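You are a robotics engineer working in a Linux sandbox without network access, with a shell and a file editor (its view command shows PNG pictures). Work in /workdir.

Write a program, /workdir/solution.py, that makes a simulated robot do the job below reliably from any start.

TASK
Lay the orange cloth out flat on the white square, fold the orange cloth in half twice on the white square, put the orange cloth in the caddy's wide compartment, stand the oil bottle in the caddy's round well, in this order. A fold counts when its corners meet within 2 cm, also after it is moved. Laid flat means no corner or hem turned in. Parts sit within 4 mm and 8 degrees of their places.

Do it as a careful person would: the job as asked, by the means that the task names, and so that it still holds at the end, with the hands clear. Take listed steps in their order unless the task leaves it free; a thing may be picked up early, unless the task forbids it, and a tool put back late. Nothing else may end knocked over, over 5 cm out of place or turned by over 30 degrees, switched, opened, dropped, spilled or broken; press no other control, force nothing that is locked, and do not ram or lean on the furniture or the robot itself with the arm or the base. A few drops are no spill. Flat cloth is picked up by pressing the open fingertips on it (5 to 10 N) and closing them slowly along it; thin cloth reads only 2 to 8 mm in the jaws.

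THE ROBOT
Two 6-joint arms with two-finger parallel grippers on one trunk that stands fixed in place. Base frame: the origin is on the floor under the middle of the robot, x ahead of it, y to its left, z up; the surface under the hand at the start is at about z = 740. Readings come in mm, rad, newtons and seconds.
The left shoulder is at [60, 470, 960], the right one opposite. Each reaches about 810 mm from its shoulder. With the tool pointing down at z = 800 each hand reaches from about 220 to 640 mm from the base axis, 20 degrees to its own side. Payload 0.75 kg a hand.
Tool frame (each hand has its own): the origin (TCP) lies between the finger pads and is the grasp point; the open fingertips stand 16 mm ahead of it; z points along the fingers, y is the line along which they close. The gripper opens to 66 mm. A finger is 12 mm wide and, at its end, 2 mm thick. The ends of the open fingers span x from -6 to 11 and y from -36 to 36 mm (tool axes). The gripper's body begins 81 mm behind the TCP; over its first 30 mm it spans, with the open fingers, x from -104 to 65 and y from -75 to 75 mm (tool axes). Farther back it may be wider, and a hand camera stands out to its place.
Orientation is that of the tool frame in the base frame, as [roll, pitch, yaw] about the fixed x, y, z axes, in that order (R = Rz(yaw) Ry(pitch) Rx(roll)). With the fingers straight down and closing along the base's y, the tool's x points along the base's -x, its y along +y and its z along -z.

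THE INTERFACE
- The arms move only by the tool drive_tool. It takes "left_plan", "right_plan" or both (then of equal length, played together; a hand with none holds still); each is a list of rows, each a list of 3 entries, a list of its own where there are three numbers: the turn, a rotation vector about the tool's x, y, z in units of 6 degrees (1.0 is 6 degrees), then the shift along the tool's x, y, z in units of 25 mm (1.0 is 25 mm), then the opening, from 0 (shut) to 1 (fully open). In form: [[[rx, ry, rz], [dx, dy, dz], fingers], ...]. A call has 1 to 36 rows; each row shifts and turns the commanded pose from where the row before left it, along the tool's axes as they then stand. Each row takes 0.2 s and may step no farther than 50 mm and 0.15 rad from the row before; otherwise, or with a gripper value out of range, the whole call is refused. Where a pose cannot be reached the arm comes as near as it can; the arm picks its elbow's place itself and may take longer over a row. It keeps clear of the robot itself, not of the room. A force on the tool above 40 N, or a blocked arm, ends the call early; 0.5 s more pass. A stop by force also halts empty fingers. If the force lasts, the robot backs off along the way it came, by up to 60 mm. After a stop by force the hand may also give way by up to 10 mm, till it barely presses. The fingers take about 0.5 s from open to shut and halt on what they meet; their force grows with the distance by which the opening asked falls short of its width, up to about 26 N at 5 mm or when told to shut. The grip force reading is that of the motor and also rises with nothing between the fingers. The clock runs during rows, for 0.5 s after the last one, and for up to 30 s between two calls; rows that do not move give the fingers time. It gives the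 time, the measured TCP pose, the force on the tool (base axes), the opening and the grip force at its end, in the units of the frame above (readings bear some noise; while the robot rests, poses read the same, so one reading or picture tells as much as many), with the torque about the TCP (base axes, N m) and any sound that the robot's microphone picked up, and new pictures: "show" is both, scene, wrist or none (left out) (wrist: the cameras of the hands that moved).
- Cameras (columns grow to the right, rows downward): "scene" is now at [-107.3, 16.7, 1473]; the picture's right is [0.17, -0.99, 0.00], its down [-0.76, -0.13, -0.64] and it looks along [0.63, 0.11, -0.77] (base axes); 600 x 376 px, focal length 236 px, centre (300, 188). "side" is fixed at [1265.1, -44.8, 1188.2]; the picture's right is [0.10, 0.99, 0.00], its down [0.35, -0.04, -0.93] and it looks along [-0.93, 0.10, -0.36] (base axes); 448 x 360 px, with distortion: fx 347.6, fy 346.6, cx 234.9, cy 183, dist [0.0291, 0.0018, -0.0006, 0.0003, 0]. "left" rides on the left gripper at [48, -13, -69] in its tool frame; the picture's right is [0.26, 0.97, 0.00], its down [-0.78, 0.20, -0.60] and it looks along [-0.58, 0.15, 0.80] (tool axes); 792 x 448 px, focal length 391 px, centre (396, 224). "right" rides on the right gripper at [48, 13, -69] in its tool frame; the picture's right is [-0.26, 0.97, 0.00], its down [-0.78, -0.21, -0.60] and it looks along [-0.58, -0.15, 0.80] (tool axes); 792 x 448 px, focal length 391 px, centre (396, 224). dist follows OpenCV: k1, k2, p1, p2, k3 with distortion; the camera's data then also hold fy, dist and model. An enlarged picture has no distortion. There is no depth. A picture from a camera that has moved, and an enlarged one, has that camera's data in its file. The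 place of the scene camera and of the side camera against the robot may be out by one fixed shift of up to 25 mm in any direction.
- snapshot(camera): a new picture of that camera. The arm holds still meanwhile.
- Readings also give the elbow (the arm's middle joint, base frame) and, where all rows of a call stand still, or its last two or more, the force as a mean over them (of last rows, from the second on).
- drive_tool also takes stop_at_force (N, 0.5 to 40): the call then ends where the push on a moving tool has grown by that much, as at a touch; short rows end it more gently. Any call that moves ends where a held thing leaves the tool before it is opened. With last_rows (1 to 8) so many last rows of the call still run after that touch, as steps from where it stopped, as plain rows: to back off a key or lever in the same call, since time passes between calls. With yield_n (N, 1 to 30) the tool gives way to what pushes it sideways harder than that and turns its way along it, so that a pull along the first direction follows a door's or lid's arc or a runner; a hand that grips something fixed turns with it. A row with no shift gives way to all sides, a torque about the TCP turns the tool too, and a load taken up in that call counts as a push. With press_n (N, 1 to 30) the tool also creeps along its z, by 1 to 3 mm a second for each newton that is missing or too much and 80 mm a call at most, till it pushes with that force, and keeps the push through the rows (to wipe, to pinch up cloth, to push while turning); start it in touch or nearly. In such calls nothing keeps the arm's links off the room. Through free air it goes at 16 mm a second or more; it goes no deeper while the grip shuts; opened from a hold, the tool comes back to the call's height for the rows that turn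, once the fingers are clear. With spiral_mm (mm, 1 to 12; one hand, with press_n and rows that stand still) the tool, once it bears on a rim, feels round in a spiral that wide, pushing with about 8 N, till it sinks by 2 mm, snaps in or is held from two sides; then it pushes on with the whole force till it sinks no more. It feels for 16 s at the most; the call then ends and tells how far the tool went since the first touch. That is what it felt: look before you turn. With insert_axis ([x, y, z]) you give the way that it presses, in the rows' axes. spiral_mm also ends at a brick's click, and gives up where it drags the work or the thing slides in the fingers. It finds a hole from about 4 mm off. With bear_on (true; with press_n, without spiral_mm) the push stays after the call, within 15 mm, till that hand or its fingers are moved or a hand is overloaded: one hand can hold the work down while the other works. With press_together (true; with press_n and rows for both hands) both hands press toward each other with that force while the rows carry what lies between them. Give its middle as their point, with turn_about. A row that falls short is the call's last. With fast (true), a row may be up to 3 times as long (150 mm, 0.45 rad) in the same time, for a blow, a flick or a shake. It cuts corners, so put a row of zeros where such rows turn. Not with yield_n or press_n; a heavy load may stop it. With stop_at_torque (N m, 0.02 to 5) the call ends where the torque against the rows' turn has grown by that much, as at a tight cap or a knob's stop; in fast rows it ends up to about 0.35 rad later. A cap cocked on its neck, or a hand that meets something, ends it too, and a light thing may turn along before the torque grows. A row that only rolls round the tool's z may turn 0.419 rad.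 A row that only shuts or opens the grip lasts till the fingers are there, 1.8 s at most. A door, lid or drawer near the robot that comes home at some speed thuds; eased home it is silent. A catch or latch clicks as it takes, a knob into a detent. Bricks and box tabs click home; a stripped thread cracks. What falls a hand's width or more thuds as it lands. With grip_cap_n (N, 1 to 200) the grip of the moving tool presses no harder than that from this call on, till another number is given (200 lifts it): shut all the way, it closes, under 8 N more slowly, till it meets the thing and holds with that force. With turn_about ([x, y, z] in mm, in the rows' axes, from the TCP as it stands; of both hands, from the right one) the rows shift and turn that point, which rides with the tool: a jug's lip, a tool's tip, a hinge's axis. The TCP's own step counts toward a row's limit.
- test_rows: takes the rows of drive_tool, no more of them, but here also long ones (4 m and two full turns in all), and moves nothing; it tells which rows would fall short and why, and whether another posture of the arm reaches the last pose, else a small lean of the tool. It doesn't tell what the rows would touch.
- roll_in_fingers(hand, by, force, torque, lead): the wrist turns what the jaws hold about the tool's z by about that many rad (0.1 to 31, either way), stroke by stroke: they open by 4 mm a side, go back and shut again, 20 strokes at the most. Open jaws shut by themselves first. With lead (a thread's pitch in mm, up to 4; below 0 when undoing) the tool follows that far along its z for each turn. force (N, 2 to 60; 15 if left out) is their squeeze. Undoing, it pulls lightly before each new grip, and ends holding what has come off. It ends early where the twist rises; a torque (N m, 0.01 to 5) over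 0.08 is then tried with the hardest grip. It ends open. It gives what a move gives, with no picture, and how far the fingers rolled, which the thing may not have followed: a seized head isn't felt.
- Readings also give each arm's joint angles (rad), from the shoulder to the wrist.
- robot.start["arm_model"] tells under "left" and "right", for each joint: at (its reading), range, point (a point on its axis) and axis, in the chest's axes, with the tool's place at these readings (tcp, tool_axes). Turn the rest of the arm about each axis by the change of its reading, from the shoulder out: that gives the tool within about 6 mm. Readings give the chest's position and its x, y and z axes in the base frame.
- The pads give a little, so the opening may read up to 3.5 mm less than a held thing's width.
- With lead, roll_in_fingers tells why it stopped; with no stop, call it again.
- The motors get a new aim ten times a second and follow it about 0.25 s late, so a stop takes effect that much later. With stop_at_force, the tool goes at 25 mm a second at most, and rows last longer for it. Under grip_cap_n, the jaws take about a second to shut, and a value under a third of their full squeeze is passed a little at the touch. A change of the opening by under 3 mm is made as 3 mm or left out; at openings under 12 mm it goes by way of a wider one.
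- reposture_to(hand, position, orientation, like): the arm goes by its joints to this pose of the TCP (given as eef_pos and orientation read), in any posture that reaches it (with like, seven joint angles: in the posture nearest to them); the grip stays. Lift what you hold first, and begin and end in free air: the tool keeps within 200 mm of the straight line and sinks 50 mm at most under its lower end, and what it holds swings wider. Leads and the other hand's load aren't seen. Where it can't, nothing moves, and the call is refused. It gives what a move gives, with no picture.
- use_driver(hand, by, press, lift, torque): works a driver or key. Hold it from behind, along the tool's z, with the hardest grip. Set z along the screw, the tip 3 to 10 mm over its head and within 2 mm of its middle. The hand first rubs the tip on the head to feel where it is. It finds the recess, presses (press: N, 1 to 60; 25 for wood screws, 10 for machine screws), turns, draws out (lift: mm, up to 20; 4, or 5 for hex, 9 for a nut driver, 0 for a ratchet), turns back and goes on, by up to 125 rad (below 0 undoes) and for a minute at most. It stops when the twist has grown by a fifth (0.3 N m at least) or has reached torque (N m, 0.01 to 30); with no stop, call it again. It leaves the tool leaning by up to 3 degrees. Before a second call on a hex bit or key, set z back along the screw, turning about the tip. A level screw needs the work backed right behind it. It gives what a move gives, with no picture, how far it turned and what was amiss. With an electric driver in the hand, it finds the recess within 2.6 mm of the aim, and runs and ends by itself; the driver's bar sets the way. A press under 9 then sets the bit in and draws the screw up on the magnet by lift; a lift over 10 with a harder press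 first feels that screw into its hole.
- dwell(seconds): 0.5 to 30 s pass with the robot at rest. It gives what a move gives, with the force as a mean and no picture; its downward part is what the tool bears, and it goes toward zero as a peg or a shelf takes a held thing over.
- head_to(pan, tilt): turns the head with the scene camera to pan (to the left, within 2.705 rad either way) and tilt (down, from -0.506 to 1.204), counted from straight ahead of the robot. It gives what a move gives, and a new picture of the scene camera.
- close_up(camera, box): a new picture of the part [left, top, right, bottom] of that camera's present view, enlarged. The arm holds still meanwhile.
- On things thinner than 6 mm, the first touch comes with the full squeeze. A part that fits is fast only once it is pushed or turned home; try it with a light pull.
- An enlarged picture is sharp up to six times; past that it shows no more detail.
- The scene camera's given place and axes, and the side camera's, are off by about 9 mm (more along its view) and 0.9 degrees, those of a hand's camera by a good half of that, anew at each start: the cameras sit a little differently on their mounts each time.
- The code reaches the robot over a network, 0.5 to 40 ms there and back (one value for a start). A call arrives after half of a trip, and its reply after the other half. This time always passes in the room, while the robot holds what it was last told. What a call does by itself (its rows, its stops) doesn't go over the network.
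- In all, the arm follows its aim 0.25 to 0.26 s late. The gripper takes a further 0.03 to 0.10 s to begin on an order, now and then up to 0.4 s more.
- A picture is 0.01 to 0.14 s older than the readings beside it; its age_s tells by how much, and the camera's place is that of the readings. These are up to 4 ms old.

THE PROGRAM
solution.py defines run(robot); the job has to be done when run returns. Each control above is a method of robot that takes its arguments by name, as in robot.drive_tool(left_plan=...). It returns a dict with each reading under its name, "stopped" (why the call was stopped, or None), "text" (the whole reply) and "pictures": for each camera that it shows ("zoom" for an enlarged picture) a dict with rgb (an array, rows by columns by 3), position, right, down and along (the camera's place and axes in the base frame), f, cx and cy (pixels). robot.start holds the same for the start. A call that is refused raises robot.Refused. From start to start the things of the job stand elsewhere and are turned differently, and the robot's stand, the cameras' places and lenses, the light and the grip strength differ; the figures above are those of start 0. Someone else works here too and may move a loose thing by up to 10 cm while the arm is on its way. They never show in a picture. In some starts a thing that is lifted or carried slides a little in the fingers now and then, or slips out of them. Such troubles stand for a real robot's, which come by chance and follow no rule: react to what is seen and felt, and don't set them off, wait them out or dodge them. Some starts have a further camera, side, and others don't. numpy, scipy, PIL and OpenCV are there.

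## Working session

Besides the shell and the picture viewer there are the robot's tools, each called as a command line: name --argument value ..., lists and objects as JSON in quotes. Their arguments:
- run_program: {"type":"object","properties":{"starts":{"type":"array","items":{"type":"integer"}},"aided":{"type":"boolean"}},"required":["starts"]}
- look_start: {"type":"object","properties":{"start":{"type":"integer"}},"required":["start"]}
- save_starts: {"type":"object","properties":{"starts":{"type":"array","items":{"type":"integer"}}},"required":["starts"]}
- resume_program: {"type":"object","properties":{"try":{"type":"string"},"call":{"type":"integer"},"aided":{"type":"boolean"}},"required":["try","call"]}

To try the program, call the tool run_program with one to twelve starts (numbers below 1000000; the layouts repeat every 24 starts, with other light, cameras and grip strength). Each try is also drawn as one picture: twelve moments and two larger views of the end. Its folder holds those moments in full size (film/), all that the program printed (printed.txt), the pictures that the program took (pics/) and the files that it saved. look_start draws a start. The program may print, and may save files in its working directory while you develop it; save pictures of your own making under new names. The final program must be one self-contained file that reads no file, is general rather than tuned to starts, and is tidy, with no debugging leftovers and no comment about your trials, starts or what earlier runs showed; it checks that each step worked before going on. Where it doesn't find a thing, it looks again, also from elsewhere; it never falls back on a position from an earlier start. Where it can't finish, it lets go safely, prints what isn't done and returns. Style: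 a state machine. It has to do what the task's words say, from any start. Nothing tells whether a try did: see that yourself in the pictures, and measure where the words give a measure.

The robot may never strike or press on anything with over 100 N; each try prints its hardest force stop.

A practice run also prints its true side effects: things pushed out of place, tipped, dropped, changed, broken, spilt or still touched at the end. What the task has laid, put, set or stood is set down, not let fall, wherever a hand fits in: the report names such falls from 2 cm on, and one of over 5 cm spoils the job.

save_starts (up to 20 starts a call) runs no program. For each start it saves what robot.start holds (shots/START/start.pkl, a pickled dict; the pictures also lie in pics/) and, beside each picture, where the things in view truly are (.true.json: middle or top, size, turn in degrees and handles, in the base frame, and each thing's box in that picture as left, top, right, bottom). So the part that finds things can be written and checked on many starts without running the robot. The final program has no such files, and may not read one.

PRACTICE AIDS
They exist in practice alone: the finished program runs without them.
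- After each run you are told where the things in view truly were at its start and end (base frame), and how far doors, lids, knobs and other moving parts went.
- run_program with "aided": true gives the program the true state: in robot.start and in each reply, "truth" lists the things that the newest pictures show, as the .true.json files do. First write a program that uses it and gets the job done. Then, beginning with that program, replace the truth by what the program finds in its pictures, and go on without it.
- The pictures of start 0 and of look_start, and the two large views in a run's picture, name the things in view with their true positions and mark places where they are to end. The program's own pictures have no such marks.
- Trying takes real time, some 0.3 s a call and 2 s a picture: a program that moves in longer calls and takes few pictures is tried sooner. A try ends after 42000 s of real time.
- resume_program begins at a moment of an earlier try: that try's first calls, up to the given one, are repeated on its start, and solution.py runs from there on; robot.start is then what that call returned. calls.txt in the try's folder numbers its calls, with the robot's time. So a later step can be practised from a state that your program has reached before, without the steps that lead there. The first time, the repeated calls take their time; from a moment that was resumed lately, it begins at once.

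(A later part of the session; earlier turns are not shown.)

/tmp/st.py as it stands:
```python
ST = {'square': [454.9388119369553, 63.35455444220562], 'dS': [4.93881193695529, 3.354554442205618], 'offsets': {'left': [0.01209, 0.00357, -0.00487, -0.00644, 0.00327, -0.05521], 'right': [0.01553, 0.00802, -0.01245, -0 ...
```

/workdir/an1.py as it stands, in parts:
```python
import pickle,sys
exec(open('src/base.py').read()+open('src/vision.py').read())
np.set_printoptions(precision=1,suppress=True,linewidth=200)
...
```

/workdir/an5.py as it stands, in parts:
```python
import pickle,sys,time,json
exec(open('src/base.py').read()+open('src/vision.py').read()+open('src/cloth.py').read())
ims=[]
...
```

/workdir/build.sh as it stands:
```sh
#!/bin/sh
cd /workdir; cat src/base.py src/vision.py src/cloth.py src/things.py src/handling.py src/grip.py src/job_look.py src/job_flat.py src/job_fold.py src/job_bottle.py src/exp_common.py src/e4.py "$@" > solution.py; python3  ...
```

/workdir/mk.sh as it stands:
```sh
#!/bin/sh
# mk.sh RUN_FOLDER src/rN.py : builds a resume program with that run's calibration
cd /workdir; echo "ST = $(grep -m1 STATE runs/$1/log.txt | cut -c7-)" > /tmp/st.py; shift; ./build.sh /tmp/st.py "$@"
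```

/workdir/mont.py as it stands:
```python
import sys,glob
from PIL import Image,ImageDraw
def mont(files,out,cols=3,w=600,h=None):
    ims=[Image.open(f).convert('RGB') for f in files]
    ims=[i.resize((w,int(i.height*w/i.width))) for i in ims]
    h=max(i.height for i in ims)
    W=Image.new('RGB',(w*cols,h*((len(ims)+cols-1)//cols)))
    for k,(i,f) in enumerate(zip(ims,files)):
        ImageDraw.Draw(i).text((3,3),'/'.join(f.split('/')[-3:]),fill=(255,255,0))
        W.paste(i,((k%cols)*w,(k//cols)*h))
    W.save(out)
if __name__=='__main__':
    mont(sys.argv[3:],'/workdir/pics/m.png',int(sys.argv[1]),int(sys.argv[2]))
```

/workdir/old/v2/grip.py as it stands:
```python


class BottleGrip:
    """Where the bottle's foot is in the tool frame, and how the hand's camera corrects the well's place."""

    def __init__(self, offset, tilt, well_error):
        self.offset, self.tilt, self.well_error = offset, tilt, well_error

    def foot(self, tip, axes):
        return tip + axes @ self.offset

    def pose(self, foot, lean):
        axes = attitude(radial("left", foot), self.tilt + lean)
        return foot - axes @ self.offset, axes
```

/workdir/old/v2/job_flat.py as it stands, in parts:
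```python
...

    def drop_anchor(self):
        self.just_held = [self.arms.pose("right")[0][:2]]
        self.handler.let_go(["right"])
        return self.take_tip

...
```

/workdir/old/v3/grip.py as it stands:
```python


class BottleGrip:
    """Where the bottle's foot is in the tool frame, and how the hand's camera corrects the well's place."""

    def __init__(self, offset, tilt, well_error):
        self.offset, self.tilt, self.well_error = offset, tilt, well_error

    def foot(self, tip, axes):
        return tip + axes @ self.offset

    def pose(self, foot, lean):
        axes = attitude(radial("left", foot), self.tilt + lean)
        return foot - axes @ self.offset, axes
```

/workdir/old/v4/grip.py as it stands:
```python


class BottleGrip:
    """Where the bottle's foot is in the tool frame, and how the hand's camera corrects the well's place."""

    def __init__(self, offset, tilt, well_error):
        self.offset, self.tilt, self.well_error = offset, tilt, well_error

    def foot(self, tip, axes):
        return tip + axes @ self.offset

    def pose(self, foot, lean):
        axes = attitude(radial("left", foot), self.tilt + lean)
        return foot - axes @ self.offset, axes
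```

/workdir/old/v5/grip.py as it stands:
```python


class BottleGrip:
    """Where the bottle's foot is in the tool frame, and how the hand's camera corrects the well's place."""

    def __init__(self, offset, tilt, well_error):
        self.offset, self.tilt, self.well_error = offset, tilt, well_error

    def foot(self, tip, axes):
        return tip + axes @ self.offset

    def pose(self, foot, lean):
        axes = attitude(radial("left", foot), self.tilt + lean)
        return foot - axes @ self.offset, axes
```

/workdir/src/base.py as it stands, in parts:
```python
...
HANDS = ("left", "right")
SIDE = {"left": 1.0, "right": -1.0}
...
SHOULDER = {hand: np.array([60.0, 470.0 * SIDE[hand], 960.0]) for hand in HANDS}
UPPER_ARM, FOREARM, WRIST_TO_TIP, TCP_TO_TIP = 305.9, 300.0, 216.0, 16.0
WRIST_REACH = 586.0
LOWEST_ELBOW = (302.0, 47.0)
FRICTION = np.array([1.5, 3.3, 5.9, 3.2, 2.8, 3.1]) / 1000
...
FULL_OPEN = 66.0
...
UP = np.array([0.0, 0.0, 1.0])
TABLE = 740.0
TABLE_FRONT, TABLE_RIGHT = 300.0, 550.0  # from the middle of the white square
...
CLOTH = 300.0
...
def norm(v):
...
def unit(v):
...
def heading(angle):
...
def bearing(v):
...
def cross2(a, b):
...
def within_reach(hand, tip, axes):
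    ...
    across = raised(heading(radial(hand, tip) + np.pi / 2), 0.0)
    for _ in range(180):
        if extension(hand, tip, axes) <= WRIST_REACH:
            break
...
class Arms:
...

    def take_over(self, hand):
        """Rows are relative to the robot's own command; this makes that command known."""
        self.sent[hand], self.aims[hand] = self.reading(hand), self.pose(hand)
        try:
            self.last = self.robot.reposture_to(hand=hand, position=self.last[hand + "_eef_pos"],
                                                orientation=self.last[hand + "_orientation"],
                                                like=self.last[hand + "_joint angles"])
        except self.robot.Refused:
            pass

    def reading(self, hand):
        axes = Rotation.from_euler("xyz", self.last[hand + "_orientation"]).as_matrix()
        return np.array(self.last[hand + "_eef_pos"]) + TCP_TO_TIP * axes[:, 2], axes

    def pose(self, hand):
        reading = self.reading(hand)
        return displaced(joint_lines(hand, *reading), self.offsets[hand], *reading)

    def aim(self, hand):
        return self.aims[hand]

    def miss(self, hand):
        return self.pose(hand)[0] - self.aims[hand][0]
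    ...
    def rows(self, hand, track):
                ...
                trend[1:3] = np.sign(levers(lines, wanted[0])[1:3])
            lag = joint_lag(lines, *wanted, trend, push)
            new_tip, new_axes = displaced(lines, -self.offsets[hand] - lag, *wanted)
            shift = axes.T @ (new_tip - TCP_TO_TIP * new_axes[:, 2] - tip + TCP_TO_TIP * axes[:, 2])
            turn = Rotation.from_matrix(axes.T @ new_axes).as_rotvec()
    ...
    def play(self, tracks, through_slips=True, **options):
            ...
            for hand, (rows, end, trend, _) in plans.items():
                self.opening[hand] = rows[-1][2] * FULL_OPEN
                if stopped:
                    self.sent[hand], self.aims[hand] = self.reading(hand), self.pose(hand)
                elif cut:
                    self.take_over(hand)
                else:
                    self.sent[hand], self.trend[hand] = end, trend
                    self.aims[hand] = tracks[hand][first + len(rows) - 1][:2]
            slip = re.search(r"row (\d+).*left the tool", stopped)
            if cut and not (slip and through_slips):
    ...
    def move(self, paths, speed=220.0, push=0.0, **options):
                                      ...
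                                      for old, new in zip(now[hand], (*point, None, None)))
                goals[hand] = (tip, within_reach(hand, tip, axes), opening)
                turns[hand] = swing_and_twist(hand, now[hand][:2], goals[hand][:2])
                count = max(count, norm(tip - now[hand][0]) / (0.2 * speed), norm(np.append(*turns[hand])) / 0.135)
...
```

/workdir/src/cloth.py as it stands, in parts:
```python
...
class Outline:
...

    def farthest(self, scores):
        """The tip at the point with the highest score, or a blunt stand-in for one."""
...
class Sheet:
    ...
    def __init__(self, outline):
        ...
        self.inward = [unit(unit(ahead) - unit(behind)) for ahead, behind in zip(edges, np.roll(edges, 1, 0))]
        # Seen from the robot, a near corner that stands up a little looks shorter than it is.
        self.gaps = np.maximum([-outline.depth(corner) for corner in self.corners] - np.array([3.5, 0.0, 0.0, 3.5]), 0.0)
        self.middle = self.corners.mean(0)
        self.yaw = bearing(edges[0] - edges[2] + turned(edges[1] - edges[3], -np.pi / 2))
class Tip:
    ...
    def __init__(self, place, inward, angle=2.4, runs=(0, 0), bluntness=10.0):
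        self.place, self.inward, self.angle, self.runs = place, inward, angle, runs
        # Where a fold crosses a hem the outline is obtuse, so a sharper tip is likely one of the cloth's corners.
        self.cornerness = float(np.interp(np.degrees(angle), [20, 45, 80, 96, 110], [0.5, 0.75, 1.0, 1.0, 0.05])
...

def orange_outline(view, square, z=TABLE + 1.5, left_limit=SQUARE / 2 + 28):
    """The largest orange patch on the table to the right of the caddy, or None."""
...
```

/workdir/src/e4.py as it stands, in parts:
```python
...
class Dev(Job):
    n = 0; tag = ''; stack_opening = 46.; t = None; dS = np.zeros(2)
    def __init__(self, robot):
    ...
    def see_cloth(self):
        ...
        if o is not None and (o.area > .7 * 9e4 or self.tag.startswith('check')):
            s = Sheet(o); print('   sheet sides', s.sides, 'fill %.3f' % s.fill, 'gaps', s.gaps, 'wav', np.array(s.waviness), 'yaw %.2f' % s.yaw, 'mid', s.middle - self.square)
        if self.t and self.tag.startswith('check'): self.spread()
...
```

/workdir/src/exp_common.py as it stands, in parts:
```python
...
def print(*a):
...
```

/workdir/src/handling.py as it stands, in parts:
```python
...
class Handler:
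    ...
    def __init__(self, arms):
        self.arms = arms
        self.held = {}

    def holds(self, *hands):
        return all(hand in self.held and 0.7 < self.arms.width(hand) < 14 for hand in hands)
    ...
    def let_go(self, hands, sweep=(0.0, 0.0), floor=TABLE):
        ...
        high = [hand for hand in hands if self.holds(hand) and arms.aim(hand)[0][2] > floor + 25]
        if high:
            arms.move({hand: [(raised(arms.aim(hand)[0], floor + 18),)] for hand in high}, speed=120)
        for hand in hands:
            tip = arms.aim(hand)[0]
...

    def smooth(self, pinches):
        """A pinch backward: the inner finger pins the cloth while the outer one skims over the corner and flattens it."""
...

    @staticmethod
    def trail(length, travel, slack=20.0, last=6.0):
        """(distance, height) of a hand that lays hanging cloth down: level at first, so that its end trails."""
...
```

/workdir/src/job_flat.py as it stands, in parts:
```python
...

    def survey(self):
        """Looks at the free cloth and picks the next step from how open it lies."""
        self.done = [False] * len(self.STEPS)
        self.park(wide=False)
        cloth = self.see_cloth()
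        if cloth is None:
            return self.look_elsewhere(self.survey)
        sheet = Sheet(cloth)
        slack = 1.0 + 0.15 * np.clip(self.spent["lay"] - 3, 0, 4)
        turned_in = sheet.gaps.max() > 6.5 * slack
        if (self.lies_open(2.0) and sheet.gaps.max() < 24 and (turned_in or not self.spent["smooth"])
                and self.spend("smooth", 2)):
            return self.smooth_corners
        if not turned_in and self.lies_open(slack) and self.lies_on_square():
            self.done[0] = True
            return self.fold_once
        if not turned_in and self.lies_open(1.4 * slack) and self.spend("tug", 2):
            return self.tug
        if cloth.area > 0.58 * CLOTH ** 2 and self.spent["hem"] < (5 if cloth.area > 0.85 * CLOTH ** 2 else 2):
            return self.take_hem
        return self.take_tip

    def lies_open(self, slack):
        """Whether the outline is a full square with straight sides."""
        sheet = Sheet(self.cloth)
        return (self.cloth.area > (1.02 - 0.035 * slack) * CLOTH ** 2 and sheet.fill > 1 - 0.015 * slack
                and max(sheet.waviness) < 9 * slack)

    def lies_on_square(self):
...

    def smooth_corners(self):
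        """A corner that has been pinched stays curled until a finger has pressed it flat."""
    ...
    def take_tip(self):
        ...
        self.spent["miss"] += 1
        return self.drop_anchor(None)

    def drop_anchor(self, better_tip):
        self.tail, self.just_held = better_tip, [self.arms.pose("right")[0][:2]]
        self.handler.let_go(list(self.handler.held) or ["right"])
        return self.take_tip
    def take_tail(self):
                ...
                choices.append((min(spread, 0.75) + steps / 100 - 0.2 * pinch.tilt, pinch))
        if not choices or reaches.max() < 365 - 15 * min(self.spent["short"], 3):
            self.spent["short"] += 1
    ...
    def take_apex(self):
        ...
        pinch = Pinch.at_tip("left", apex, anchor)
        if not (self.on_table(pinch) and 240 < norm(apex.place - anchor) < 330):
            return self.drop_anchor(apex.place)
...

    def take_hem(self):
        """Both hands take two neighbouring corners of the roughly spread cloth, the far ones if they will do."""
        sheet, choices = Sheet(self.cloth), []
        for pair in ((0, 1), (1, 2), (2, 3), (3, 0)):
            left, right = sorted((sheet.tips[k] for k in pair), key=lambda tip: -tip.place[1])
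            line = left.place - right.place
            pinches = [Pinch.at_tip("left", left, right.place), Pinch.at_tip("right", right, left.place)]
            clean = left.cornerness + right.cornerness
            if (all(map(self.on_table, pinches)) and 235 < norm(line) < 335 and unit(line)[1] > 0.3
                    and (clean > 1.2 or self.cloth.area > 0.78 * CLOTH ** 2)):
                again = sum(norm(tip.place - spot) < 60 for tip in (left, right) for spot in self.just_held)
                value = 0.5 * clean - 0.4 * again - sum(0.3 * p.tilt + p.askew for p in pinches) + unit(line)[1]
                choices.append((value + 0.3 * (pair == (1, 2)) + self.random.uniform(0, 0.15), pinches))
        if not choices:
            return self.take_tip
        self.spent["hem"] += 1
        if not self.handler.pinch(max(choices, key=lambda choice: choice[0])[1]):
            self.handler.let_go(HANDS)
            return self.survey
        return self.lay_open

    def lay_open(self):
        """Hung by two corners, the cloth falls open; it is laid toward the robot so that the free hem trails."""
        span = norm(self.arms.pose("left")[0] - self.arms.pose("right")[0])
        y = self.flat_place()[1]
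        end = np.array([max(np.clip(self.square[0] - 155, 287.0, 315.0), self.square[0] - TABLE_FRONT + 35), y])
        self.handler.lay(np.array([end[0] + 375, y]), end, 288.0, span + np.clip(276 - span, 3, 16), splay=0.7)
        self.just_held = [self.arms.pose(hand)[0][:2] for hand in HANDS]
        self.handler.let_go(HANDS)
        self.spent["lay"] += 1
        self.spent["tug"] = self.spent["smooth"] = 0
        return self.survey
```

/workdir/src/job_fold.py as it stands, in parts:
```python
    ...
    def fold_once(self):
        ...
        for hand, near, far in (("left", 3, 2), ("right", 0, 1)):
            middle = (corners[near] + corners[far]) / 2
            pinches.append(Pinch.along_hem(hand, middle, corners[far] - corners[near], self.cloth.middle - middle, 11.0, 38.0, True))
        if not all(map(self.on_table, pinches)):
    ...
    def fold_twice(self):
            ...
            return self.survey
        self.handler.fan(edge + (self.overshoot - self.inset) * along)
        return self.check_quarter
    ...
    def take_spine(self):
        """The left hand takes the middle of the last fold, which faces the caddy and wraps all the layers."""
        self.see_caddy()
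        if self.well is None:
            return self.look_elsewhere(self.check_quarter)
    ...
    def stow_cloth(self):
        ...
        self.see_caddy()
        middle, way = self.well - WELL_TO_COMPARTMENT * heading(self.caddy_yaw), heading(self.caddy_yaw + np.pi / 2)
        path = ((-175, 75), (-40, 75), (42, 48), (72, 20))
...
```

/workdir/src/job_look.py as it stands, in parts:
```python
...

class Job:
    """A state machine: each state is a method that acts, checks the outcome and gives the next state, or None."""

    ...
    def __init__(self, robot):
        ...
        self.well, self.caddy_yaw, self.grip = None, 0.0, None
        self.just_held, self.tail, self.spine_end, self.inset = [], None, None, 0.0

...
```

```bash
cd /workdir; python3 - <<'P'
import re
def sub(f,a,b):
    s=open(f).read(); assert s.count(a)==1,(f,a,s.count(a)); open(f,'w').write(s.replace(a,b))
B='src/base.py'
sub(B,'WRIST_REACH = 586.0\n','WRIST_REACH, TIP_REACH = 586.0, 772.0\n')
s=open(B).read(); a=s.index('    def take_over(self'); b=s.index('    def reading(self')
s=s[:a]+'''    def take_over(self, hand):
        """Rows are relative to the robot's own command; this makes that command known, as after a stop."""
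        tip, axes = self.pose(hand)
        self.trend[hand] = np.zeros(6)
        for retreat in (0.0, 20.0):
            self.aims[hand] = tip + retreat * unit(SHOULDER[hand] - tip), axes
            self.sent[hand] = sent_tip, sent_axes = self.command(hand, self.aims[hand], self.trend[hand], 0.0)
            try:
                self.last = self.robot.reposture_to(
                    hand=hand, position=(sent_tip - TCP_TO_TIP * sent_axes[:, 2]).tolist(),
                    orientation=Rotation.from_matrix(sent_axes).as_euler("xyz").tolist(), like=self.last[hand + "_joint angles"])
                return
            except self.robot.Refused:
                continue
        self.sent[hand], self.aims[hand] = self.reading(hand), self.pose(hand)

    def command(self, hand, pose, trend, push):
        """What the robot has to be told for the tool to come to rest in this true pose."""
        lines = joint_lines(hand, *pose)
        return displaced(lines, -self.offsets[hand] - joint_lag(lines, *pose, trend, push), *pose)

'''+s[b:]
open(B,'w').write(s)
sub(B,'''            lag = joint_lag(lines, *wanted, trend, push)
            new_tip, new_axes = displaced(lines, -self.offsets[hand] - lag, *wanted)
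''','''            new_tip, new_axes = self.command(hand, wanted, trend, push)
''')
sub(B,'''                self.opening[hand] = rows[-1][2] * FULL_OPEN
                if stopped:
                    self.sent[hand], self.aims[hand] = self.reading(hand), self.pose(hand)
                elif cut:
                    self.take_over(hand)
                else:
                    self.sent[hand], self.trend[hand] = end, trend
                    self.aims[hand] = tracks[hand][first + len(rows) - 1][:2]
''','''                self.sent[hand], self.trend[hand], self.opening[hand] = end, trend, rows[-1][2] * FULL_OPEN
                self.aims[hand] = tracks[hand][first + len(rows) - 1][:2]
            for hand in HANDS if cut else ():
                self.take_over(hand)
''')
sub(B,'''                goals[hand] = (tip, within_reach(hand, tip, axes), opening)
''','''                tip = tip - unit(tip - SHOULDER[hand]) * max(0.0, norm(tip - SHOULDER[hand]) - TIP_REACH)
                goals[hand] = (tip, within_reach(hand, tip, axes), opening)
''')
sub(B,'''    for _ in range(180):
        if extension''','''    for _ in range(180):
        if extension''')

C='src/cloth.py'
sub(C,'''    def farthest(self, scores):''','''    def cut_at(self, corner, inward):
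        """How deep a corner is cut off: by the gap to where it should be, and by how blunt it is."""
        near = self.points[np.linalg.norm(self.points - corner, axis=1) < 90] - corner
        if len(near) < 5:
            return 90.0, 90.0
        along, across = near @ inward, cross2(inward, near)
        return along.min(), np.ptp(across[along < along.min() + 7]) / 2 - 6

    def farthest(self, scores):''')
sub(C,'''        # Seen from the robot, a near corner that stands up a little looks shorter than it is.
        self.gaps = np.maximum([-outline.depth(corner) for corner in self.corners] - np.array([3.5, 0.0, 0.0, 3.5]), 0.0)
''','''        self.gaps, bluntness = np.array([outline.cut_at(*pair) for pair in zip(self.corners, self.inward)]).T
        self.cuts = np.maximum(bluntness, self.gaps - 3.5)
''')
sub(C,'''        self.place, self.inward, self.angle, self.runs = place, inward, angle, runs
''','''        self.place, self.inward, self.angle = place, inward, angle
''')
sub(C,'''def orange_outline(''','''def corner_odds(view, outline, tip):
    """The log odds that a tip of crumpled cloth is a corner: it is sharp, sticks out and lies too flat to cast a shadow.

    Tips on the far side are often just the crests of folds.
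    """
    light = np.log(view.rgb[..., 0] + 6)
    beside = np.array([tip.place + run * turned(tip.inward, way * tip.angle / 2) + 3.5 * turned(tip.inward, way * (tip.angle + np.pi) / 2)
                       for run in range(2, 26, 2) for way in (1, -1)])
    close, clear = (sample(light, view.project(raised(points, TABLE)))
                    for points in (beside, beside + 1.2 * (beside - tip.place - 10 * tip.inward)))
    shadow = np.clip(np.median(clear) - np.percentile(close, 20), 0.0, 0.6)
    prominence = norm(tip.place - outline.middle) / np.linalg.norm(outline.points - outline.middle, axis=1).max()
    return (1.75 * prominence + tip.inward @ [1.6, -1.0] - 5.7 * max(tip.angle - 1.66, 0.0)
            + 0.57 * outline.depth(tip.place) - 3.2 * shadow)


def orange_outline(''')

H='src/handling.py'
s=open(H).read(); a=s.index('    def smooth(self'); b=s.index('    @staticmethod\n    def trail')
s=s[:a]+'''    def stroke(self, pinches, steps):
        """The inner finger pins the cloth while the outer one goes through (opening, height above the cloth) steps."""
        arms = self.arms

        def pose(p, pin, width, lift):
            return pin + raised(-p.line * width / 2, lift / 2), p.rolled(lift / width), width

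        pins = {p.hand: p.touch() + raised(p.line * p.opening / 2, 0.0) for p in pinches}
        starts = {p.hand: pose(p, pins[p.hand], *steps[0]) for p in pinches}
        if not arms.move({hand: [(tip + 70 * UP, axes, width), (tip + 35 * UP,), (tip + 12 * UP,)]
                          for hand, (tip, axes, width) in starts.items()}):
            return
        pressed = self.press_on({hand: start[0] for hand, start in starts.items()})
        arms.play({p.hand: [(*pose(p, pins[p.hand] + pressed[p.hand][0] - starts[p.hand][0], *step), PRESS)
                            for step in steps[1:]] for p in pinches})
        arms.move({p.hand: [(arms.aim(p.hand)[0] + 50 * UP,)] for p in pinches}, speed=130)

    def smooth(self, pinches):
        """A pinch backward: the outer finger skims over the corner and unfolds what lies on top of it."""
        self.stroke(pinches, list(zip(np.linspace(13.0, FULL_OPEN, 9), np.linspace(2.6, 0.8, 9))))

    def uncurl(self, pinches):
        """A smoothed corner still points up. Held down and nudged inward, it gets a slight crease the other way."""
        self.stroke(pinches, [(13.0, 2.6), (19.0, 2.2), (25.0, 1.6), (30.0, 0.8), (34.0, 0.0), (34.0, -0.3),
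                              (30.0, -0.3), (self.nudge, -0.3)])

'''+s[b:]
s=s.replace("        self.held = {}\n","        self.held = {}\n        self.nudge = 25.0\n")
open(H,'w').write(s)
sub(H,'''        if high:
            arms.move({hand: [(raised(arms.aim(hand)[0], floor + 18),)] for hand in high}, speed=120)
''','''        for nearer in (0.0, 0.2, 0.2) if high else ():
            places = {hand: arms.aim(hand)[0] + nearer * (SHOULDER[hand] - arms.aim(hand)[0]) for hand in high}
            if arms.move({hand: [(raised(place, floor + 18),)] for hand, place in places.items()}, speed=120):
                break
''')

F='src/job_flat.py'
s=open(F).read(); a=s.index('    def survey(self'); b=s.index('    def lies_open(self')
s=s[:a]+'''    def survey(self):
        """Looks at the free cloth and picks the next step from how open it lies."""
        self.done = [False] * len(self.STEPS)
        self.park(wide=False)
        cloth = self.see_cloth()
        if cloth is None:
            return self.look_elsewhere(self.survey)
        sheet = Sheet(cloth)
        slack = 1.0 + 0.12 * np.clip(self.spent["lay"] - 3, 0, 4)
        turned_in = sheet.cuts > TURNED_IN * slack
        if self.lies_open(4.0):
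            rounds, before, self.cuts = self.spent["smooth"], self.cuts, sheet.cuts
            self.flaps = [k for k in range(4) if rounds == 0 or turned_in[k] and (rounds == 1 or sheet.cuts[k] < before[k] - 3)]
            if self.flaps and self.spend("smooth", 4):
                return self.smooth_corners
        if not turned_in.any() and self.lies_open(1.4 * slack):
            if self.spend("uncurl", 1):
                return self.uncurl_corners
            if self.lies_open(slack) and self.lies_on_square():
                self.done[0] = True
                return self.fold_once
            if self.spend("tug", 2):
                return self.tug
        if cloth.area > 0.58 * CLOTH ** 2 and self.spent["hem"] < (6 if cloth.area > 0.85 * CLOTH ** 2 else 2):
            return self.take_hem
        return self.take_tip

'''+s[b:]
a=s.index('    def smooth_corners(self'); b=s.index('    def drop_anchor(self')
s=s[:a]+'''    def corner_pinches(self, sheet, pair, insets, opening):
        """For the left and the right corner of a pair, as far as insets names them and the hands reach them."""
        pinches = [Pinch(hand, sheet.corners[k] + insets[k] * sheet.inward[k], sheet.inward[k], opening, partner=sheet.corners[other])
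                   for hand, k, other in zip(HANDS, pair, pair[::-1]) if k in insets]
        pinches = [pinch for pinch in pinches if self.on_table(pinch)]
        if pinches:
            self.park([hand for hand in HANDS if hand not in (pinch.hand for pinch in pinches)], wide=False)
        return pinches

    def smooth_corners(self):
        """A corner that has been pinched stays folded over until a finger has pressed it flat."""
        sheet = Sheet(self.cloth)
        insets = {k: max(-3.0, min(2 * sheet.gaps[k] - 42, sheet.gaps[k] - 4)) for k in self.flaps}
        for pair in (NEAR, FAR):
            pinches = self.corner_pinches(sheet, pair, insets, FULL_OPEN)
            if pinches:
                self.handler.smooth(pinches)
        return self.survey

    def uncurl_corners(self):
        """The near corners were the last ones held; if they stayed curled up they would stand off the folded cloth."""
        pinches = self.corner_pinches(Sheet(self.cloth), NEAR, dict.fromkeys(NEAR, 7.0), 34.0)
        if pinches:
            self.handler.uncurl(pinches)
        return self.survey

    def slide_to(self, place):
        """Two fingertips near the leading corners slide the open cloth to a place and pull it straight."""
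        sheet = Sheet(self.cloth)
        ahead = 1.0 if place[0] > sheet.middle[0] else -1.0
        for behind, inside in ((32.0, 18.0), (45.0, 15.0), (60.0, 13.0), (80.0, 13.0), (110.0, 13.0)):
            strokes = {}
            for hand, index in zip(HANDS, FAR if ahead > 0 else NEAR):
                inset = np.array([ahead * behind, SIDE[hand] * inside])
                goal = place + np.array([ahead * np.mean(sheet.sides[::2]), SIDE[hand] * (sheet.sides[2 - int(ahead)] + 8)]) / 2
                strokes[hand] = (sheet.corners[index] - turned(inset, sheet.yaw), goal - inset)
            if self.handler.drag(strokes):
                return True
        return False

    def tug(self):
        return self.survey if self.slide_to(self.flat_place()) else self.take_hem

    def take_tip(self):
        """The right hand takes the likeliest corner and draws the cloth out by it."""
        self.park()
        cloth = self.see_cloth()
        if cloth is None:
            return self.look_elsewhere(self.take_tip)
        tips = [(corner_odds(self.view, cloth, tip) + self.random.uniform(0.0, 0.3), tip) for tip in cloth.tips]
        tips += [(-9.0, Tip(point, unit(cloth.middle - point))) for point in cloth.points[::20]]
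        choices = []
        for odds, tip in tips:
            pinch = Pinch.at_tip("right", tip, opening=30.0 + 8.0 * min(self.spent["miss"], 2))
            if self.on_table(pinch):
                again = any(norm(tip.place - spot) < 50 for spot in self.just_held)
                choices.append((odds - 0.5 * pinch.tilt - 2.0 * pinch.askew - 2.5 * again, pinch))
        self.just_held, self.spent["hem"] = [], 0
        if not choices:
            return self.fetch
        pinch = max(choices, key=lambda choice: choice[0])[1]
        start = np.array([max(335.0, self.square[0] - 225), min(self.square[1] + 160, 175.0)])
        if self.handler.pinch([pinch]) and self.handler.lay_kite(start, start + 540 * heading(-1.36)):
            self.spent["miss"] = self.spent["tail"] = self.spent["apex"] = 0
            return self.take_tail
        self.spent["miss"] += 1
        self.handler.let_go(["right"])
        return self.take_tip

    def fetch(self):
        """The left hand brings cloth that the right one can't reach to the middle of the table."""
        cloth = self.cloth
        pinches = [Pinch("left", point, cloth.middle - point, 40.0) for point in cloth.points[::10]]
        pinches = [pinch for pinch in pinches if self.on_table(pinch)]
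        if not pinches or not self.spend("fetch", 4):
            return None
        if self.handler.pinch([min(pinches, key=lambda pinch: pinch.tilt + pinch.askew + pinch.middle[1] / 500)]):
            self.arms.move({"left": [(self.arms.aim("left")[0] + 40 * UP,), (np.array([400.0, -60.0, TABLE + 40]),)]})
        self.handler.let_go(["left"])
        return self.take_tip

'''+s[b:]
s=s.replace('''    def drop_anchor(self, better_tip):
        self.tail, self.just_held = better_tip, [self.arms.pose("right")[0][:2]]
''','''    def drop_anchor(self):
        self.just_held = [self.arms.pose("right")[0][:2]]
''')
s=re.sub(r'self\.drop_anchor\([a-zA-Z_.]*\)','self.drop_anchor',s)
s=s.replace("reaches.max() < 365 - 15 * min(self.spent[\"short\"], 3)","reaches.max() < 352 - 14 * min(self.spent[\"short\"], 3)")
s=s.replace("240 < norm(apex.place - anchor) < 330","205 < norm(apex.place - anchor) < 335")
a=s.index('    def take_hem(self')
s=s[:a]+'''    def take_hem(self):
        """Both hands take two neighbouring corners of the roughly spread cloth.

        Taken by its far corners the cloth is laid down turned over, so what was tucked under comes to lie on top.
        """
        sheet, choices = Sheet(self.cloth), []
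        is_open = self.lies_open(4.0)
        tips = sheet.tips
        if is_open:
            tips = [Tip(corner + gap * inward, inward) if cut > TURNED_IN else tip
                    for tip, corner, inward, gap, cut in zip(tips, sheet.corners, sheet.inward, sheet.gaps, sheet.cuts)]
        for pair in [FAR] if is_open and self.spent["back"] < 2 else (FAR, NEAR, (0, 1), (2, 3)):
            left, right = sorted((tips[k] for k in pair), key=lambda tip: -tip.place[1])
            line = left.place - right.place
            pinches = [Pinch.at_tip("left", left, right.place), Pinch.at_tip("right", right, left.place)]
            clean = left.cornerness + right.cornerness
            if (all(map(self.on_table, pinches)) and 205 < norm(line) < 335 and unit(line)[1] > 0.3
                    and (clean > 1.2 or self.cloth.area > 0.75 * CLOTH ** 2)):
                again = sum(norm(tip.place - spot) < 60 for tip in (left, right) for spot in self.just_held)
                value = 0.5 * clean - 0.4 * again - sum(0.3 * p.tilt + p.askew for p in pinches) + unit(line)[1]
                choices.append((value + 0.4 * (pair == FAR) + self.random.uniform(0, 0.15), pinches))
        if not choices:
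            if is_open and self.spend("back", 2):
                self.slide_to(np.array([max(430.0, self.square[0] - 125), 0.6 * self.square[1]]))
                return self.take_hem if self.see_cloth() else self.survey
            return self.take_tip
        self.spent["hem"] += 1
        if not self.handler.pinch(max(choices, key=lambda choice: choice[0])[1]):
            self.handler.let_go(HANDS)
            return self.survey
        return self.lay_open

    def lay_open(self):
        """Hung by two corners, the cloth falls open; it is laid toward the robot so that the free hem trails."""
        span = norm(self.arms.pose("left")[0] - self.arms.pose("right")[0])
        span += np.clip(276 - span, 3, 16)
        y = self.flat_place()[1]
        end = max(np.clip(self.square[0] - 155, 287.0, 315.0), self.square[0] - TABLE_FRONT + 35)
        farthest = SHOULDER["left"][0] + np.sqrt(745.0 ** 2 - (SHOULDER["left"][1] + abs(y) - span / 2) ** 2)
        self.handler.lay(np.array([min(end + 375, farthest), y]), np.array([end, y]), 288.0, span, splay=0.7)
        self.just_held = [self.arms.pose(hand)[0][:2] for hand in HANDS]
        self.handler.let_go(HANDS)
        self.spent["lay"] += 1
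        self.spent["tug"] = self.spent["smooth"] = self.spent["uncurl"] = self.spent["back"] = 0
        return self.survey
'''
s=s.replace("                self.slide_to(np.array([max(430.0, self.square[0] - 125), 0.6 * self.square[1]]))\n                return self.take_hem if self.see_cloth() else self.survey\n","                self.slide_to(np.array([max(430.0, self.square[0] - 125), 0.6 * self.square[1]]))\n                self.park(wide=False)\n                return self.take_hem if self.see_cloth() else self.survey\n")
open(F,'w').write(s)

L='src/job_look.py'
sub(L,'''class Job:
''','''NEAR, FAR = (3, 0), (2, 1)  # the corners for the left and the right hand
TURNED_IN = 9.5  # a corner that looks cut off by more is folded


class Job:
''')
sub(L,"self.just_held, self.tail, self.spine_end, self.inset = [], None, None, 0.0","self.just_held, self.flaps, self.cuts = [], [], None\n        self.spine_end, self.inset = None, 0.0")

D='src/job_fold.py'
sub(D,'''            middle = (corners[near] + corners[far]) / 2
''','''            middle = (corners[near] + corners[far]) / 2 - SIDE[hand] * self.skew * unit(corners[far] - corners[near])
''')
sub(D,"self.handler.fan(edge + (self.overshoot - self.inset) * along)","self.handler.fan(edge + turned([self.overshoot - self.inset, -self.shy], bearing(along)))")
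sub(D,"        self.see_caddy()\n        middle, way","        middle, way")
E='src/e4.py'
sub(E,"'gaps', s.gaps,","'gaps', s.gaps, 'cuts', s.cuts,")
sub(E,"    n = 0; tag = ''; stack_opening = 46.;","    n = 0; tag = ''; overshoot = 5.; skew = 3.5; shy = 3.;")
P
sed -n '/def within_reach/,/^def lean_from/p' src/base.py | head -5; cat src/x1.py | sed -n 1,40p; cat sur/mock.py | head -30
```

```text
def within_reach(hand, tip, axes):
    """The axes, leant away from the shoulder or toward it just as far as the arm needs."""
    across = raised(heading(radial(hand, tip) + np.pi / 2), 0.0)
    for _ in range(180):
        if extension(hand, tip, axes) <= WRIST_REACH:
def look(J, tag, zooms=()):
    J.tag = tag; J.park(wide=False); J.see_cloth(); sh = Sheet(J.cloth); C = TC(J)
    near = [C[np.argmin(np.linalg.norm(C[:, :2] - c, axis=1))] for c in sh.corners]
    print('CORNERS', tag, [(int(norm(t[:2] - c)), int(t[2] - 741)) for t, c in zip(near, sh.corners)])
    for k in zooms: J.zoom(tag + '_z%d' % k, sh.corners[k], (90, 130))
    return sh
def bis(sh, k): return unit(unit(sh.corners[(k + 1) % 4] - sh.corners[k]) + unit(sh.corners[k - 1] - sh.corners[k]))
def iron(J, sh, ks, depth=56.):
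    A, H = J.arms, J.handler; ps = []
    for hand, k in ks.items():
        b = bis(sh, k); ps.append(Pinch(hand, sh.corners[k] + (depth - 14) * b, b, 14., True))
    A.move({p.hand: [(p.touch() + 70 * UP, p.axes, 14.), (p.touch() + 30 * UP,), (p.touch() + 12 * UP,)] for p in ps})
    H.press_on({p.hand: p.touch() for p in ps}, 3.5)
    A.play({p.hand: [(A.aim(p.hand)[0] - raised(p.line, 0) * (w - 14) / 2, p.axes, w) for w in np.linspace(14, 66, 10)[1:].tolist() + [66]] for p in ps})
    A.move({p.hand: [(A.aim(p.hand)[0] + 50 * UP,)] for p in ps}, speed=110)
def updown(J, ps, h=60):
    A, H = J.arms, J.handler
    H.pinch(ps); t = {p.hand: A.pose(p.hand)[0] for p in ps}
    A.move({p.hand: [(t[p.hand] + raised(20 * unit(J.cloth.middle - p.middle), h),)] for p in ps}); J.hang()
    A.move({p.hand: [(t[p.hand] + raised(-5 * unit(J.cloth.middle - p.middle), 6),)] for p in ps}, speed=120)
    H.let_go([p.hand for p in ps])

def stance_for(hand, P, yaw, partner):
    return attitude(*level_attitude(hand, raised(P, TABLE), yaw, partner))
def pin(J, hand, P, partner, depth=7.):
    A, H = J.arms, J.handler; ax = stance_for(hand, P, radial(hand, P), partner); s = raised(P, touch_height(ax))
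    A.move({hand: [(s + 70 * UP, ax, 14.), (s + 30 * UP,), (s + 12 * UP,)]}); H.press_on({hand: s}, depth)
def up(J, hands): J.arms.move({h: [(J.arms.aim(h)[0] + 50 * UP,)] for h in hands}, speed=110)
def stroke(J, hand, a, b, partner, depth=3., wait=0, speed=35):
    A, H = J.arms, J.handler; ax = stance_for(hand, max(a, b, key=lambda p: norm(p - SHOULDER[hand][:2])), bearing(b - a) + np.pi / 2, partner); s = raised(a, touch_height(ax))
    A.move({hand: [(s + 70 * UP, ax, 0.), (s + 30 * UP,), (s + 12 * UP,)]}); H.press_on({hand: s}, depth)
    A.move({hand: [(A.aim(hand)[0] + raised(b - a, 0),)]}, speed=speed)
    if wait: A.last = J.robot.dwell(seconds=wait)
def side_view(J, tag, P, r=120):
    cam = J.robot.start['pictures'].get('side') if J.robot.start.get('pictures') else None
    cam = cam or J.robot.snapshot(camera='side')['pictures']['side']
    uv = proj(cam, P); k = cam['f'] * r / ((np.asarray(P) - cam['position']) @ cam['along'])
    rep = J.robot.close_up(camera='side', box=[int(uv[0] - k), int(uv[1] - .66 * k), int(uv[0] + k), int(uv[1] + .66 * k)])
    J.n += 1; cv2.imwrite(f'a{J.n:02d}_{tag}_z.jpg', rep['pictures']['zoom']['rgb'][..., ::-1])
def rolled(p, angle):
# local mock of the robot interface (my own stand-in physics), for smoke tests only
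import sys, os; sys.path.insert(0,'/workdir/sur')
from rec import *
Z=np.array([0,0,740.])
class Refused(Exception): pass
class Mock:
    Refused=Refused
    def __init__(m,seed,S=None,flat=False):
        rng=m.rng=np.random.default_rng(seed); m.S=np.array(S or [(450,60),(500,10),(500,110),(400,10),(600,10),(500,-90),(550,60)][seed%7],float)
        s=m.s=Sim(tc=.01,n=14,young=3e3,visc=1.5,mu=.8,mut=.8)
        if not flat: heap(s,rng)
        to=m.S if flat else np.array([m.S[0]-40,m.S[1]-370]); s.d.qpos.reshape(-1,3)[:,:2]+=(to-s.P[:,:2].mean(0))/1000; mujoco.mj_forward(s.m,s.d)
        m.t=0; m.idle=0; m.cmd={h:(np.array([300+rng.uniform(0,30),SIDE[h]*200,1050.]),attitude()) for h in HANDS}; m.w={h:66. for h in HANDS}; m.held={h:False for h in HANDS}; m.open={h:[] for h in HANDS}
        m.pan,m.tilt=0,.85; m.start=m.reply({'scene':m.scene()}); m.calls=0
    def scene(m,box=(0,0,600,376)):
        t=m.tilt; l,tp,r,b=box; k=min(600/(r-l),376/(b-tp)); W,H=int((r-l)*k),int((b-tp)*k)
        return m.render(np.array([-107,0,1473.]),np.array([0,-1,0.]),np.array([-np.sin(t),0,-np.cos(t)]),np.array([np.cos(t),0,-np.sin(t)]),236*k,(300-l)*k,(188-tp)*k,W,H)
    def wrist(m,h):
        p,R=m.cmd[h]; g=SIDE[h]; B=np.array([[.26*g,.97,0],[-.78,.2*g,-.6],[-.58,.15*g,.8]]); u,_,v=np.linalg.svd(B); B=u@v@R.T
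        return m.render(p+R@[48,-13*g,-69],*B,391,396,224,792,448)
    def render(m,pos,right,down,along,f,cx,cy,W,H):
        B=np.array([right,down,along]); im=np.full((H,W,3),120,np.uint8)
        def poly(P,c,n=1):
            P=np.concatenate([np.linspace(a,b,n,endpoint=False) for a,b in zip(P,np.roll(P,-1,0))]) if n>1 else P
            Q=(P-pos)@B.T; Q=Q[Q[:,2]>15]
            if len(Q)>2: cv2.fillConvexPoly(im,cv2.convexHull(((Q[:,:2]/Q[:,2:]*f+[cx-.5,cy-.5])*8).astype(np.int32)),c,cv2.LINE_AA,3)
        poly(raised(rectangle(m.S+[30,60],(760,1300)),740),(160,135,110),30); poly(raised(rectangle(m.S,380),740),(195,195,195),30)
        P=m.s.P+Z; T=P[m.s.tri]; n=np.cross(T[:,1]-T[:,0],T[:,2]-T[:,0]); n=np.abs(n[:,2])/np.linalg.norm(n,axis=1)
        for k in np.argsort(-np.linalg.norm(T.mean(1)-pos,axis=1)): poly(T[k],(np.array([175,115,50])*(.75+.25*n[k])).tolist())
        poly(raised(rectangle(np.array([50,0.]),(244,1200)),833),(60,60,70),30)
```

```bash
cd /workdir; cat > src/r24.py <<'P'
class Exp(Dev):
    def fold_twice(self):
        self.tag = 'check_half'; return super().fold_twice()
    def check_quarter(self):
        s = super().check_quarter()
        if self.cloth is not None:
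            sh = Sheet(self.cloth); self.zoom('quarter_z', sh.middle, (200, 230))
        return s
def run(robot):
    J = begin(robot, Exp); A = J.arms; state = J.survey if getattr(robot, "flat", False) else J.take_tip
    while state and (A.last['time_s'] < 330 or J.done[0]) and state != J.take_bottle:
        state = step(J, state)
    print('END', state, A.last['time_s'], J.done)
P
./build.sh src/r24.py; (timeout 560 python3 sur/mock.py 4 flat > /tmp/m4.txt 2>&1 &); timeout 500 python3 sur/mock.py 2 > /tmp/m2.txt 2>&1; tail -5 /tmp/m4.txt /tmp/m2.txt; for k in 4 2; do grep '^##\|END' sur/out$k/log.txt | awk '{printf "%s@%d ",$2,$3}'; echo; done
```

```text
find_square@0 survey@1 smooth_corners@3 survey@10 uncurl_corners@13 survey@19 fold_once@22 fold_twice@37 check_quarter@48 take_spine@53 stow_cloth@59 check_stowed@67 <bound@0 
find_square@0 take_tip@1 take_tail@18 drop_anchor@18 take_tip@20 take_tail@37 take_apex@53 lay_open@63 survey@74 smooth_corners@77 survey@93 smooth_corners@95 survey@102 take_hem@104 lay_open@109 survey@118 take_hem@122 take_tip@122 take_tail@139 drop_anchor@139 take_tip@141 take_tail@157 drop_anchor@157 take_tip@159 take_tail@177 drop_anchor@177 take_tip@179 take_tail@196 take_apex@211 lay_open@221 survey@231 take_tip@235 take_tail@255 take_apex@270 drop_anchor@272 take_tip@274 take_tail@293 take_apex@308 lay_open@316 survey@327 <bound@0 tail: option used in invalid context -- 5
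```

```bash
cd /workdir; tail -n 3 /tmp/m4.txt; tail -n 3 /tmp/m2.txt; cat > src/r25.py <<'P'
class Exp(Dev):
    def fold_twice(self):
        self.tag = 'check_half'; return super().fold_twice()
    def check_quarter(self):
        s = super().check_quarter()
        if self.cloth is not None:
            sh = Sheet(self.cloth); self.zoom('quarter_z', sh.middle, (200, 230)); side_view(self, 'q', raised(sh.corners[1], 748), 60)
        return s
    def corners(self, tag):
        sh = Sheet(self.cloth)
        for k in NEAR: self.zoom(tag + '_z%d' % k, sh.corners[k], (90, 130))
    def uncurl_corners(self):
        self.corners('pre'); return super().uncurl_corners()
    def fold_once(self):
        self.corners('post'); return super().fold_once()
def run(robot):
    J = restore(robot, ST, Exp); A = J.arms; state = J.survey; t0 = A.last['time_s']
    while state and A.last['time_s'] < t0 + 110 and state not in (J.take_spine, J.take_hem, J.take_tip):
        state = step(J, state)
    print('END', state, A.last['time_s'], J.done)
P
./mk.sh 018_start0 src/x1.py src/r25.py
```

```text
done 4 70.10000000000038 31
done 2 331.09999999999184 139
```

resume_program --try "018_start0" --call 65 --aided true

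```text
start 0: the program ran to its end; ended at 167 s after 49 calls; force stops 0; side effects: none; picture: runs/029_start0/film.png
truly, at the start (base frame, mm): orange cloth middle [434.0, -340.0, 761.0], its own corners [[487.0, -353.0, 741.0], [456.0, -250.0, 741.0], [454.0, -362.0, 773.0], [384.0, -446.0, 742.0]], 22% lying open; white square top [450.0, 60.0, 740.0], turned -90.0 degrees; caddy's wide compartment top [425.0, 390.0, 746.0], turned -90.0 degrees; brown oil bottle middle [402.0, 564.0, 797.0], turned -81.0 degrees; wooden care caddy middle [450.0, 390.0, 760.0], turned -90.0 degrees
truly, at the end (base frame, mm): orange cloth middle [404.0, -27.0, 745.0], its own corners [[476.0, -107.0, 746.0], [488.0, -92.0, 741.0], [464.0, -102.0, 754.0], [475.0, -89.0, 741.0]], 27% lying open; white square top [450.0, 60.0, 740.0], turned -90.0 degrees; caddy's wide compartment top [425.0, 390.0, 746.0], turned -90.0 degrees; brown oil bottle middle [402.0, 564.0, 797.0], turned -81.0 degrees; wooden care caddy middle [450.0, 390.0, 760.0], turned -90.0 degrees
```

```bash
cd /workdir; grep '^##\|LOOK\|sheet\|SPREAD\|PINCH\|stroke' runs/029_start0/log.txt | grep -v '_z[03]' | cut -c1-200; python3 mont.py 5 360 $(ls runs/029_start0/a*.jpg)
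```

```text
## survey 101.7 call 2
LOOK 1 survey area 1.01 [[591, -104, 746], [595, 189, 749], [288, 191, 745], [290, -82, 749]] (0.98, 750.0) real 6
   sheet sides [315.8 292.7 309.4 287.7] fill 0.998 gaps [11.3 -2.3 -3.1  6.3] cuts [9.8 0.3 2.8 4. ] wav [0.9 4.2 0.9 5.5] yaw -0.01 mid [-13.4 -12.9]
## smooth_corners 101.7 call 4
  stroke<smooth            t=106.0 | l [323.2 150.7 757.6] lag[0.6 0.2 1.2] F[0 0 3] w12.7 | r [318.6 -48.1 757. ] lag[ 1.6 -1.8  0.5] F[-1 -1  3] w14.4
  press_on<stroke          t=107.2 | l [322.6 150.4 745.2] lag[-0.1 -0.1  0.9] F[ 0  2 14] w11.6 | r [318.2 -47.8 746. ] lag[ 1.3 -1.5  1.6] F[ 1 -2 14] w13.7
  stroke<smooth            t=109.3 | l [307.6 165.8 743.7] lag[ 3.4 -3.7 -0.1] F[ 7 -7  8] w65.9 | r [301.6 -63.1 744.4] lag[ 3.9  1.4 -0.2] F[7 8 8] w65.9
  stroke<smooth            t=110.2 | l [304.8 170.9 791.6] lag[ 0.6  1.4 -2.3] F[-1  0 -6] w65.5 | r [298.1 -63.6 793.1] lag[ 0.3  1.  -1.5] F[ 1  2 -6] w65.9
  stroke<smooth            t=113.8 | l [561.5 150.4 757.3] lag[-0.5 -0.5  2.1] F[-2  1  2] w12.7 | r [562.5 -52.2 756.5] lag[-1.4 -0.4 -0.4] F[-8 -7  4] w13.5
  press_on<stroke          t=115.1 | l [561.5 150.3 743.6] lag[-0.6 -0.5  0.4] F[10 -8 10] w12.3 | r [563.7 -51.9 745.8] lag[-0.2 -0.1  0.9] F[ 9 10 10] w13.1
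  stroke<smooth            t=117.5 | l [572.9 163.3 742. ] lag[-8.1 -6.2 -0.2] F[-11   4  12] w65.9 | r [574.5 -65.7 744.1] lag[-8.   5.1 -0.3] F[-12  -8  11] w65.9
  stroke<smooth            t=118.4 | l [580.6 171.2 789.8] lag[-0.3  1.7 -2.4] F[ 0  0 -6] w65.9 | r [582.4 -70.4 793.7] lag[-0.   0.4 -0.6] F[ 1  1 -6] w65.9
## survey 118.4 call 12
LOOK 2 survey area 0.99 [[589, -103, 747], [592, 189, 747], [287, 194, 744], [282, -86, 752]] (0.97, 752.0) real 116
   sheet sides [311.3 287.7 303.8 281.6] fill 0.995 gaps [ 8.4 -3.7 -4.3 -1.3] cuts [8.9 0.1 1.3 0.4] wav [1.3 4.  2.5 3.3] yaw -0.02 mid [-13.9 -13.7]
## uncurl_corners 120.1 call 15
  stroke<uncurl            t=124.4 | l [309.7 162.8 756.4] lag[-0.7 -0.   0.4] F[0 0 3] w14.2 | r [303.6 -60.1 756.8] lag[ 0.5 -0.1  0.8] F[1 0 2] w12.5
  press_on<stroke          t=125.5 | l [310.3 162.2 744.7] lag[-0.2 -0.5  0.8] F[ 3 -1 16] w12.9 | r [303.5 -60.3 745.4] lag[ 0.4 -0.3  1.4] F[-2 -3 12] w12.0
  stroke<uncurl            t=127.5 | l [303.5 169.4 743.8] lag[-2.8  2.3  1. ] F[-5  6 15] w23.9 | r [296.6 -66.1 744.1] lag[-2.2 -2.   0.6] F[-5 -6 13] w23.9
  stroke<uncurl            t=128.4 | l [306.1 168.  791.5] lag[-0.2  0.9 -1.3] F[ 0 -1 -6] w23.8 | r [299.7 -66.1 793.2] lag[ 0.9 -1.9 -0.2] F[ 2  2 -6] w23.6
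## survey 128.4 call 21
LOOK 5 survey area 1.01 [[590, -103, 747], [592, 189, 747], [288, 194, 747], [279, -91, 747]] (0.98, 751.0) real 176
   sheet sides [312.9 288.  306.3 290.6] fill 0.996 gaps [ 6.9 -2.4 -4.2  5.3] cuts [6.  1.3 1.3 2.3] wav [0.8 3.8 1.5 3.6] yaw -0.01 mid [-14.1 -14. ]
## fold_once 132.3 call 24
  PINCH [('l', [439.0, 183.0], 'yaw 1.55 tilt -0.00 askew 0.00 op 38', 129), ('r', [443.0, -84.0], 'yaw 1.56 tilt 0.00 askew 0.00 op 38', 142)]
LOOK 8 hang None [[566, -97, 770], [564, 193, 766], [543, 208, 793], [550, -82, 773]] (0.09, 931.0) real 268
## fold_twice 150.1 call 37
LOOK 9 check_half area 0.51 [[482, -101, 746], [496, 194, 747], [467, 211, 741], [480, -85, 741]] (0.52, 764.0) real 359
   sheet sides [149.9 315.6 142.8 290.1] fill 0.977 gaps [-4.1  0.5 14.7  0.5] cuts [ 0.5  0.3 11.2  7.2] wav [ 0.5  3.4 11.9  5.5] yaw -0.01 mid [-30.9  -4.6]
   SPREAD check_half [16, 34, 279, 295, 296, 312]
## check_quarter 162.2 call 42
LOOK 10 check_quarter area 0.27 [[476, -107, 746], [488, -92, 741], [464, -102, 754], [475, -89, 741]] (0.27, 759.0) real 471
   sheet sides [174.  150.4 170.6 148.9] fill 1.017 gaps [ 4.4 11.7  2.4  4.4] cuts [ 4.7 10.8  2.8  4.7] wav [0.6 5.7 0.6 5.9] yaw -0.03 mid [-38.1 -87.8]
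   SPREAD check_quarter [13, 15, 18, 19, 21, 29]
LOOK 11 quarter_z None [[476, -107, 746], [488, -92, 741], [464, -102, 754], [475, -89, 741]] (0.27, 759.0) real 472
```

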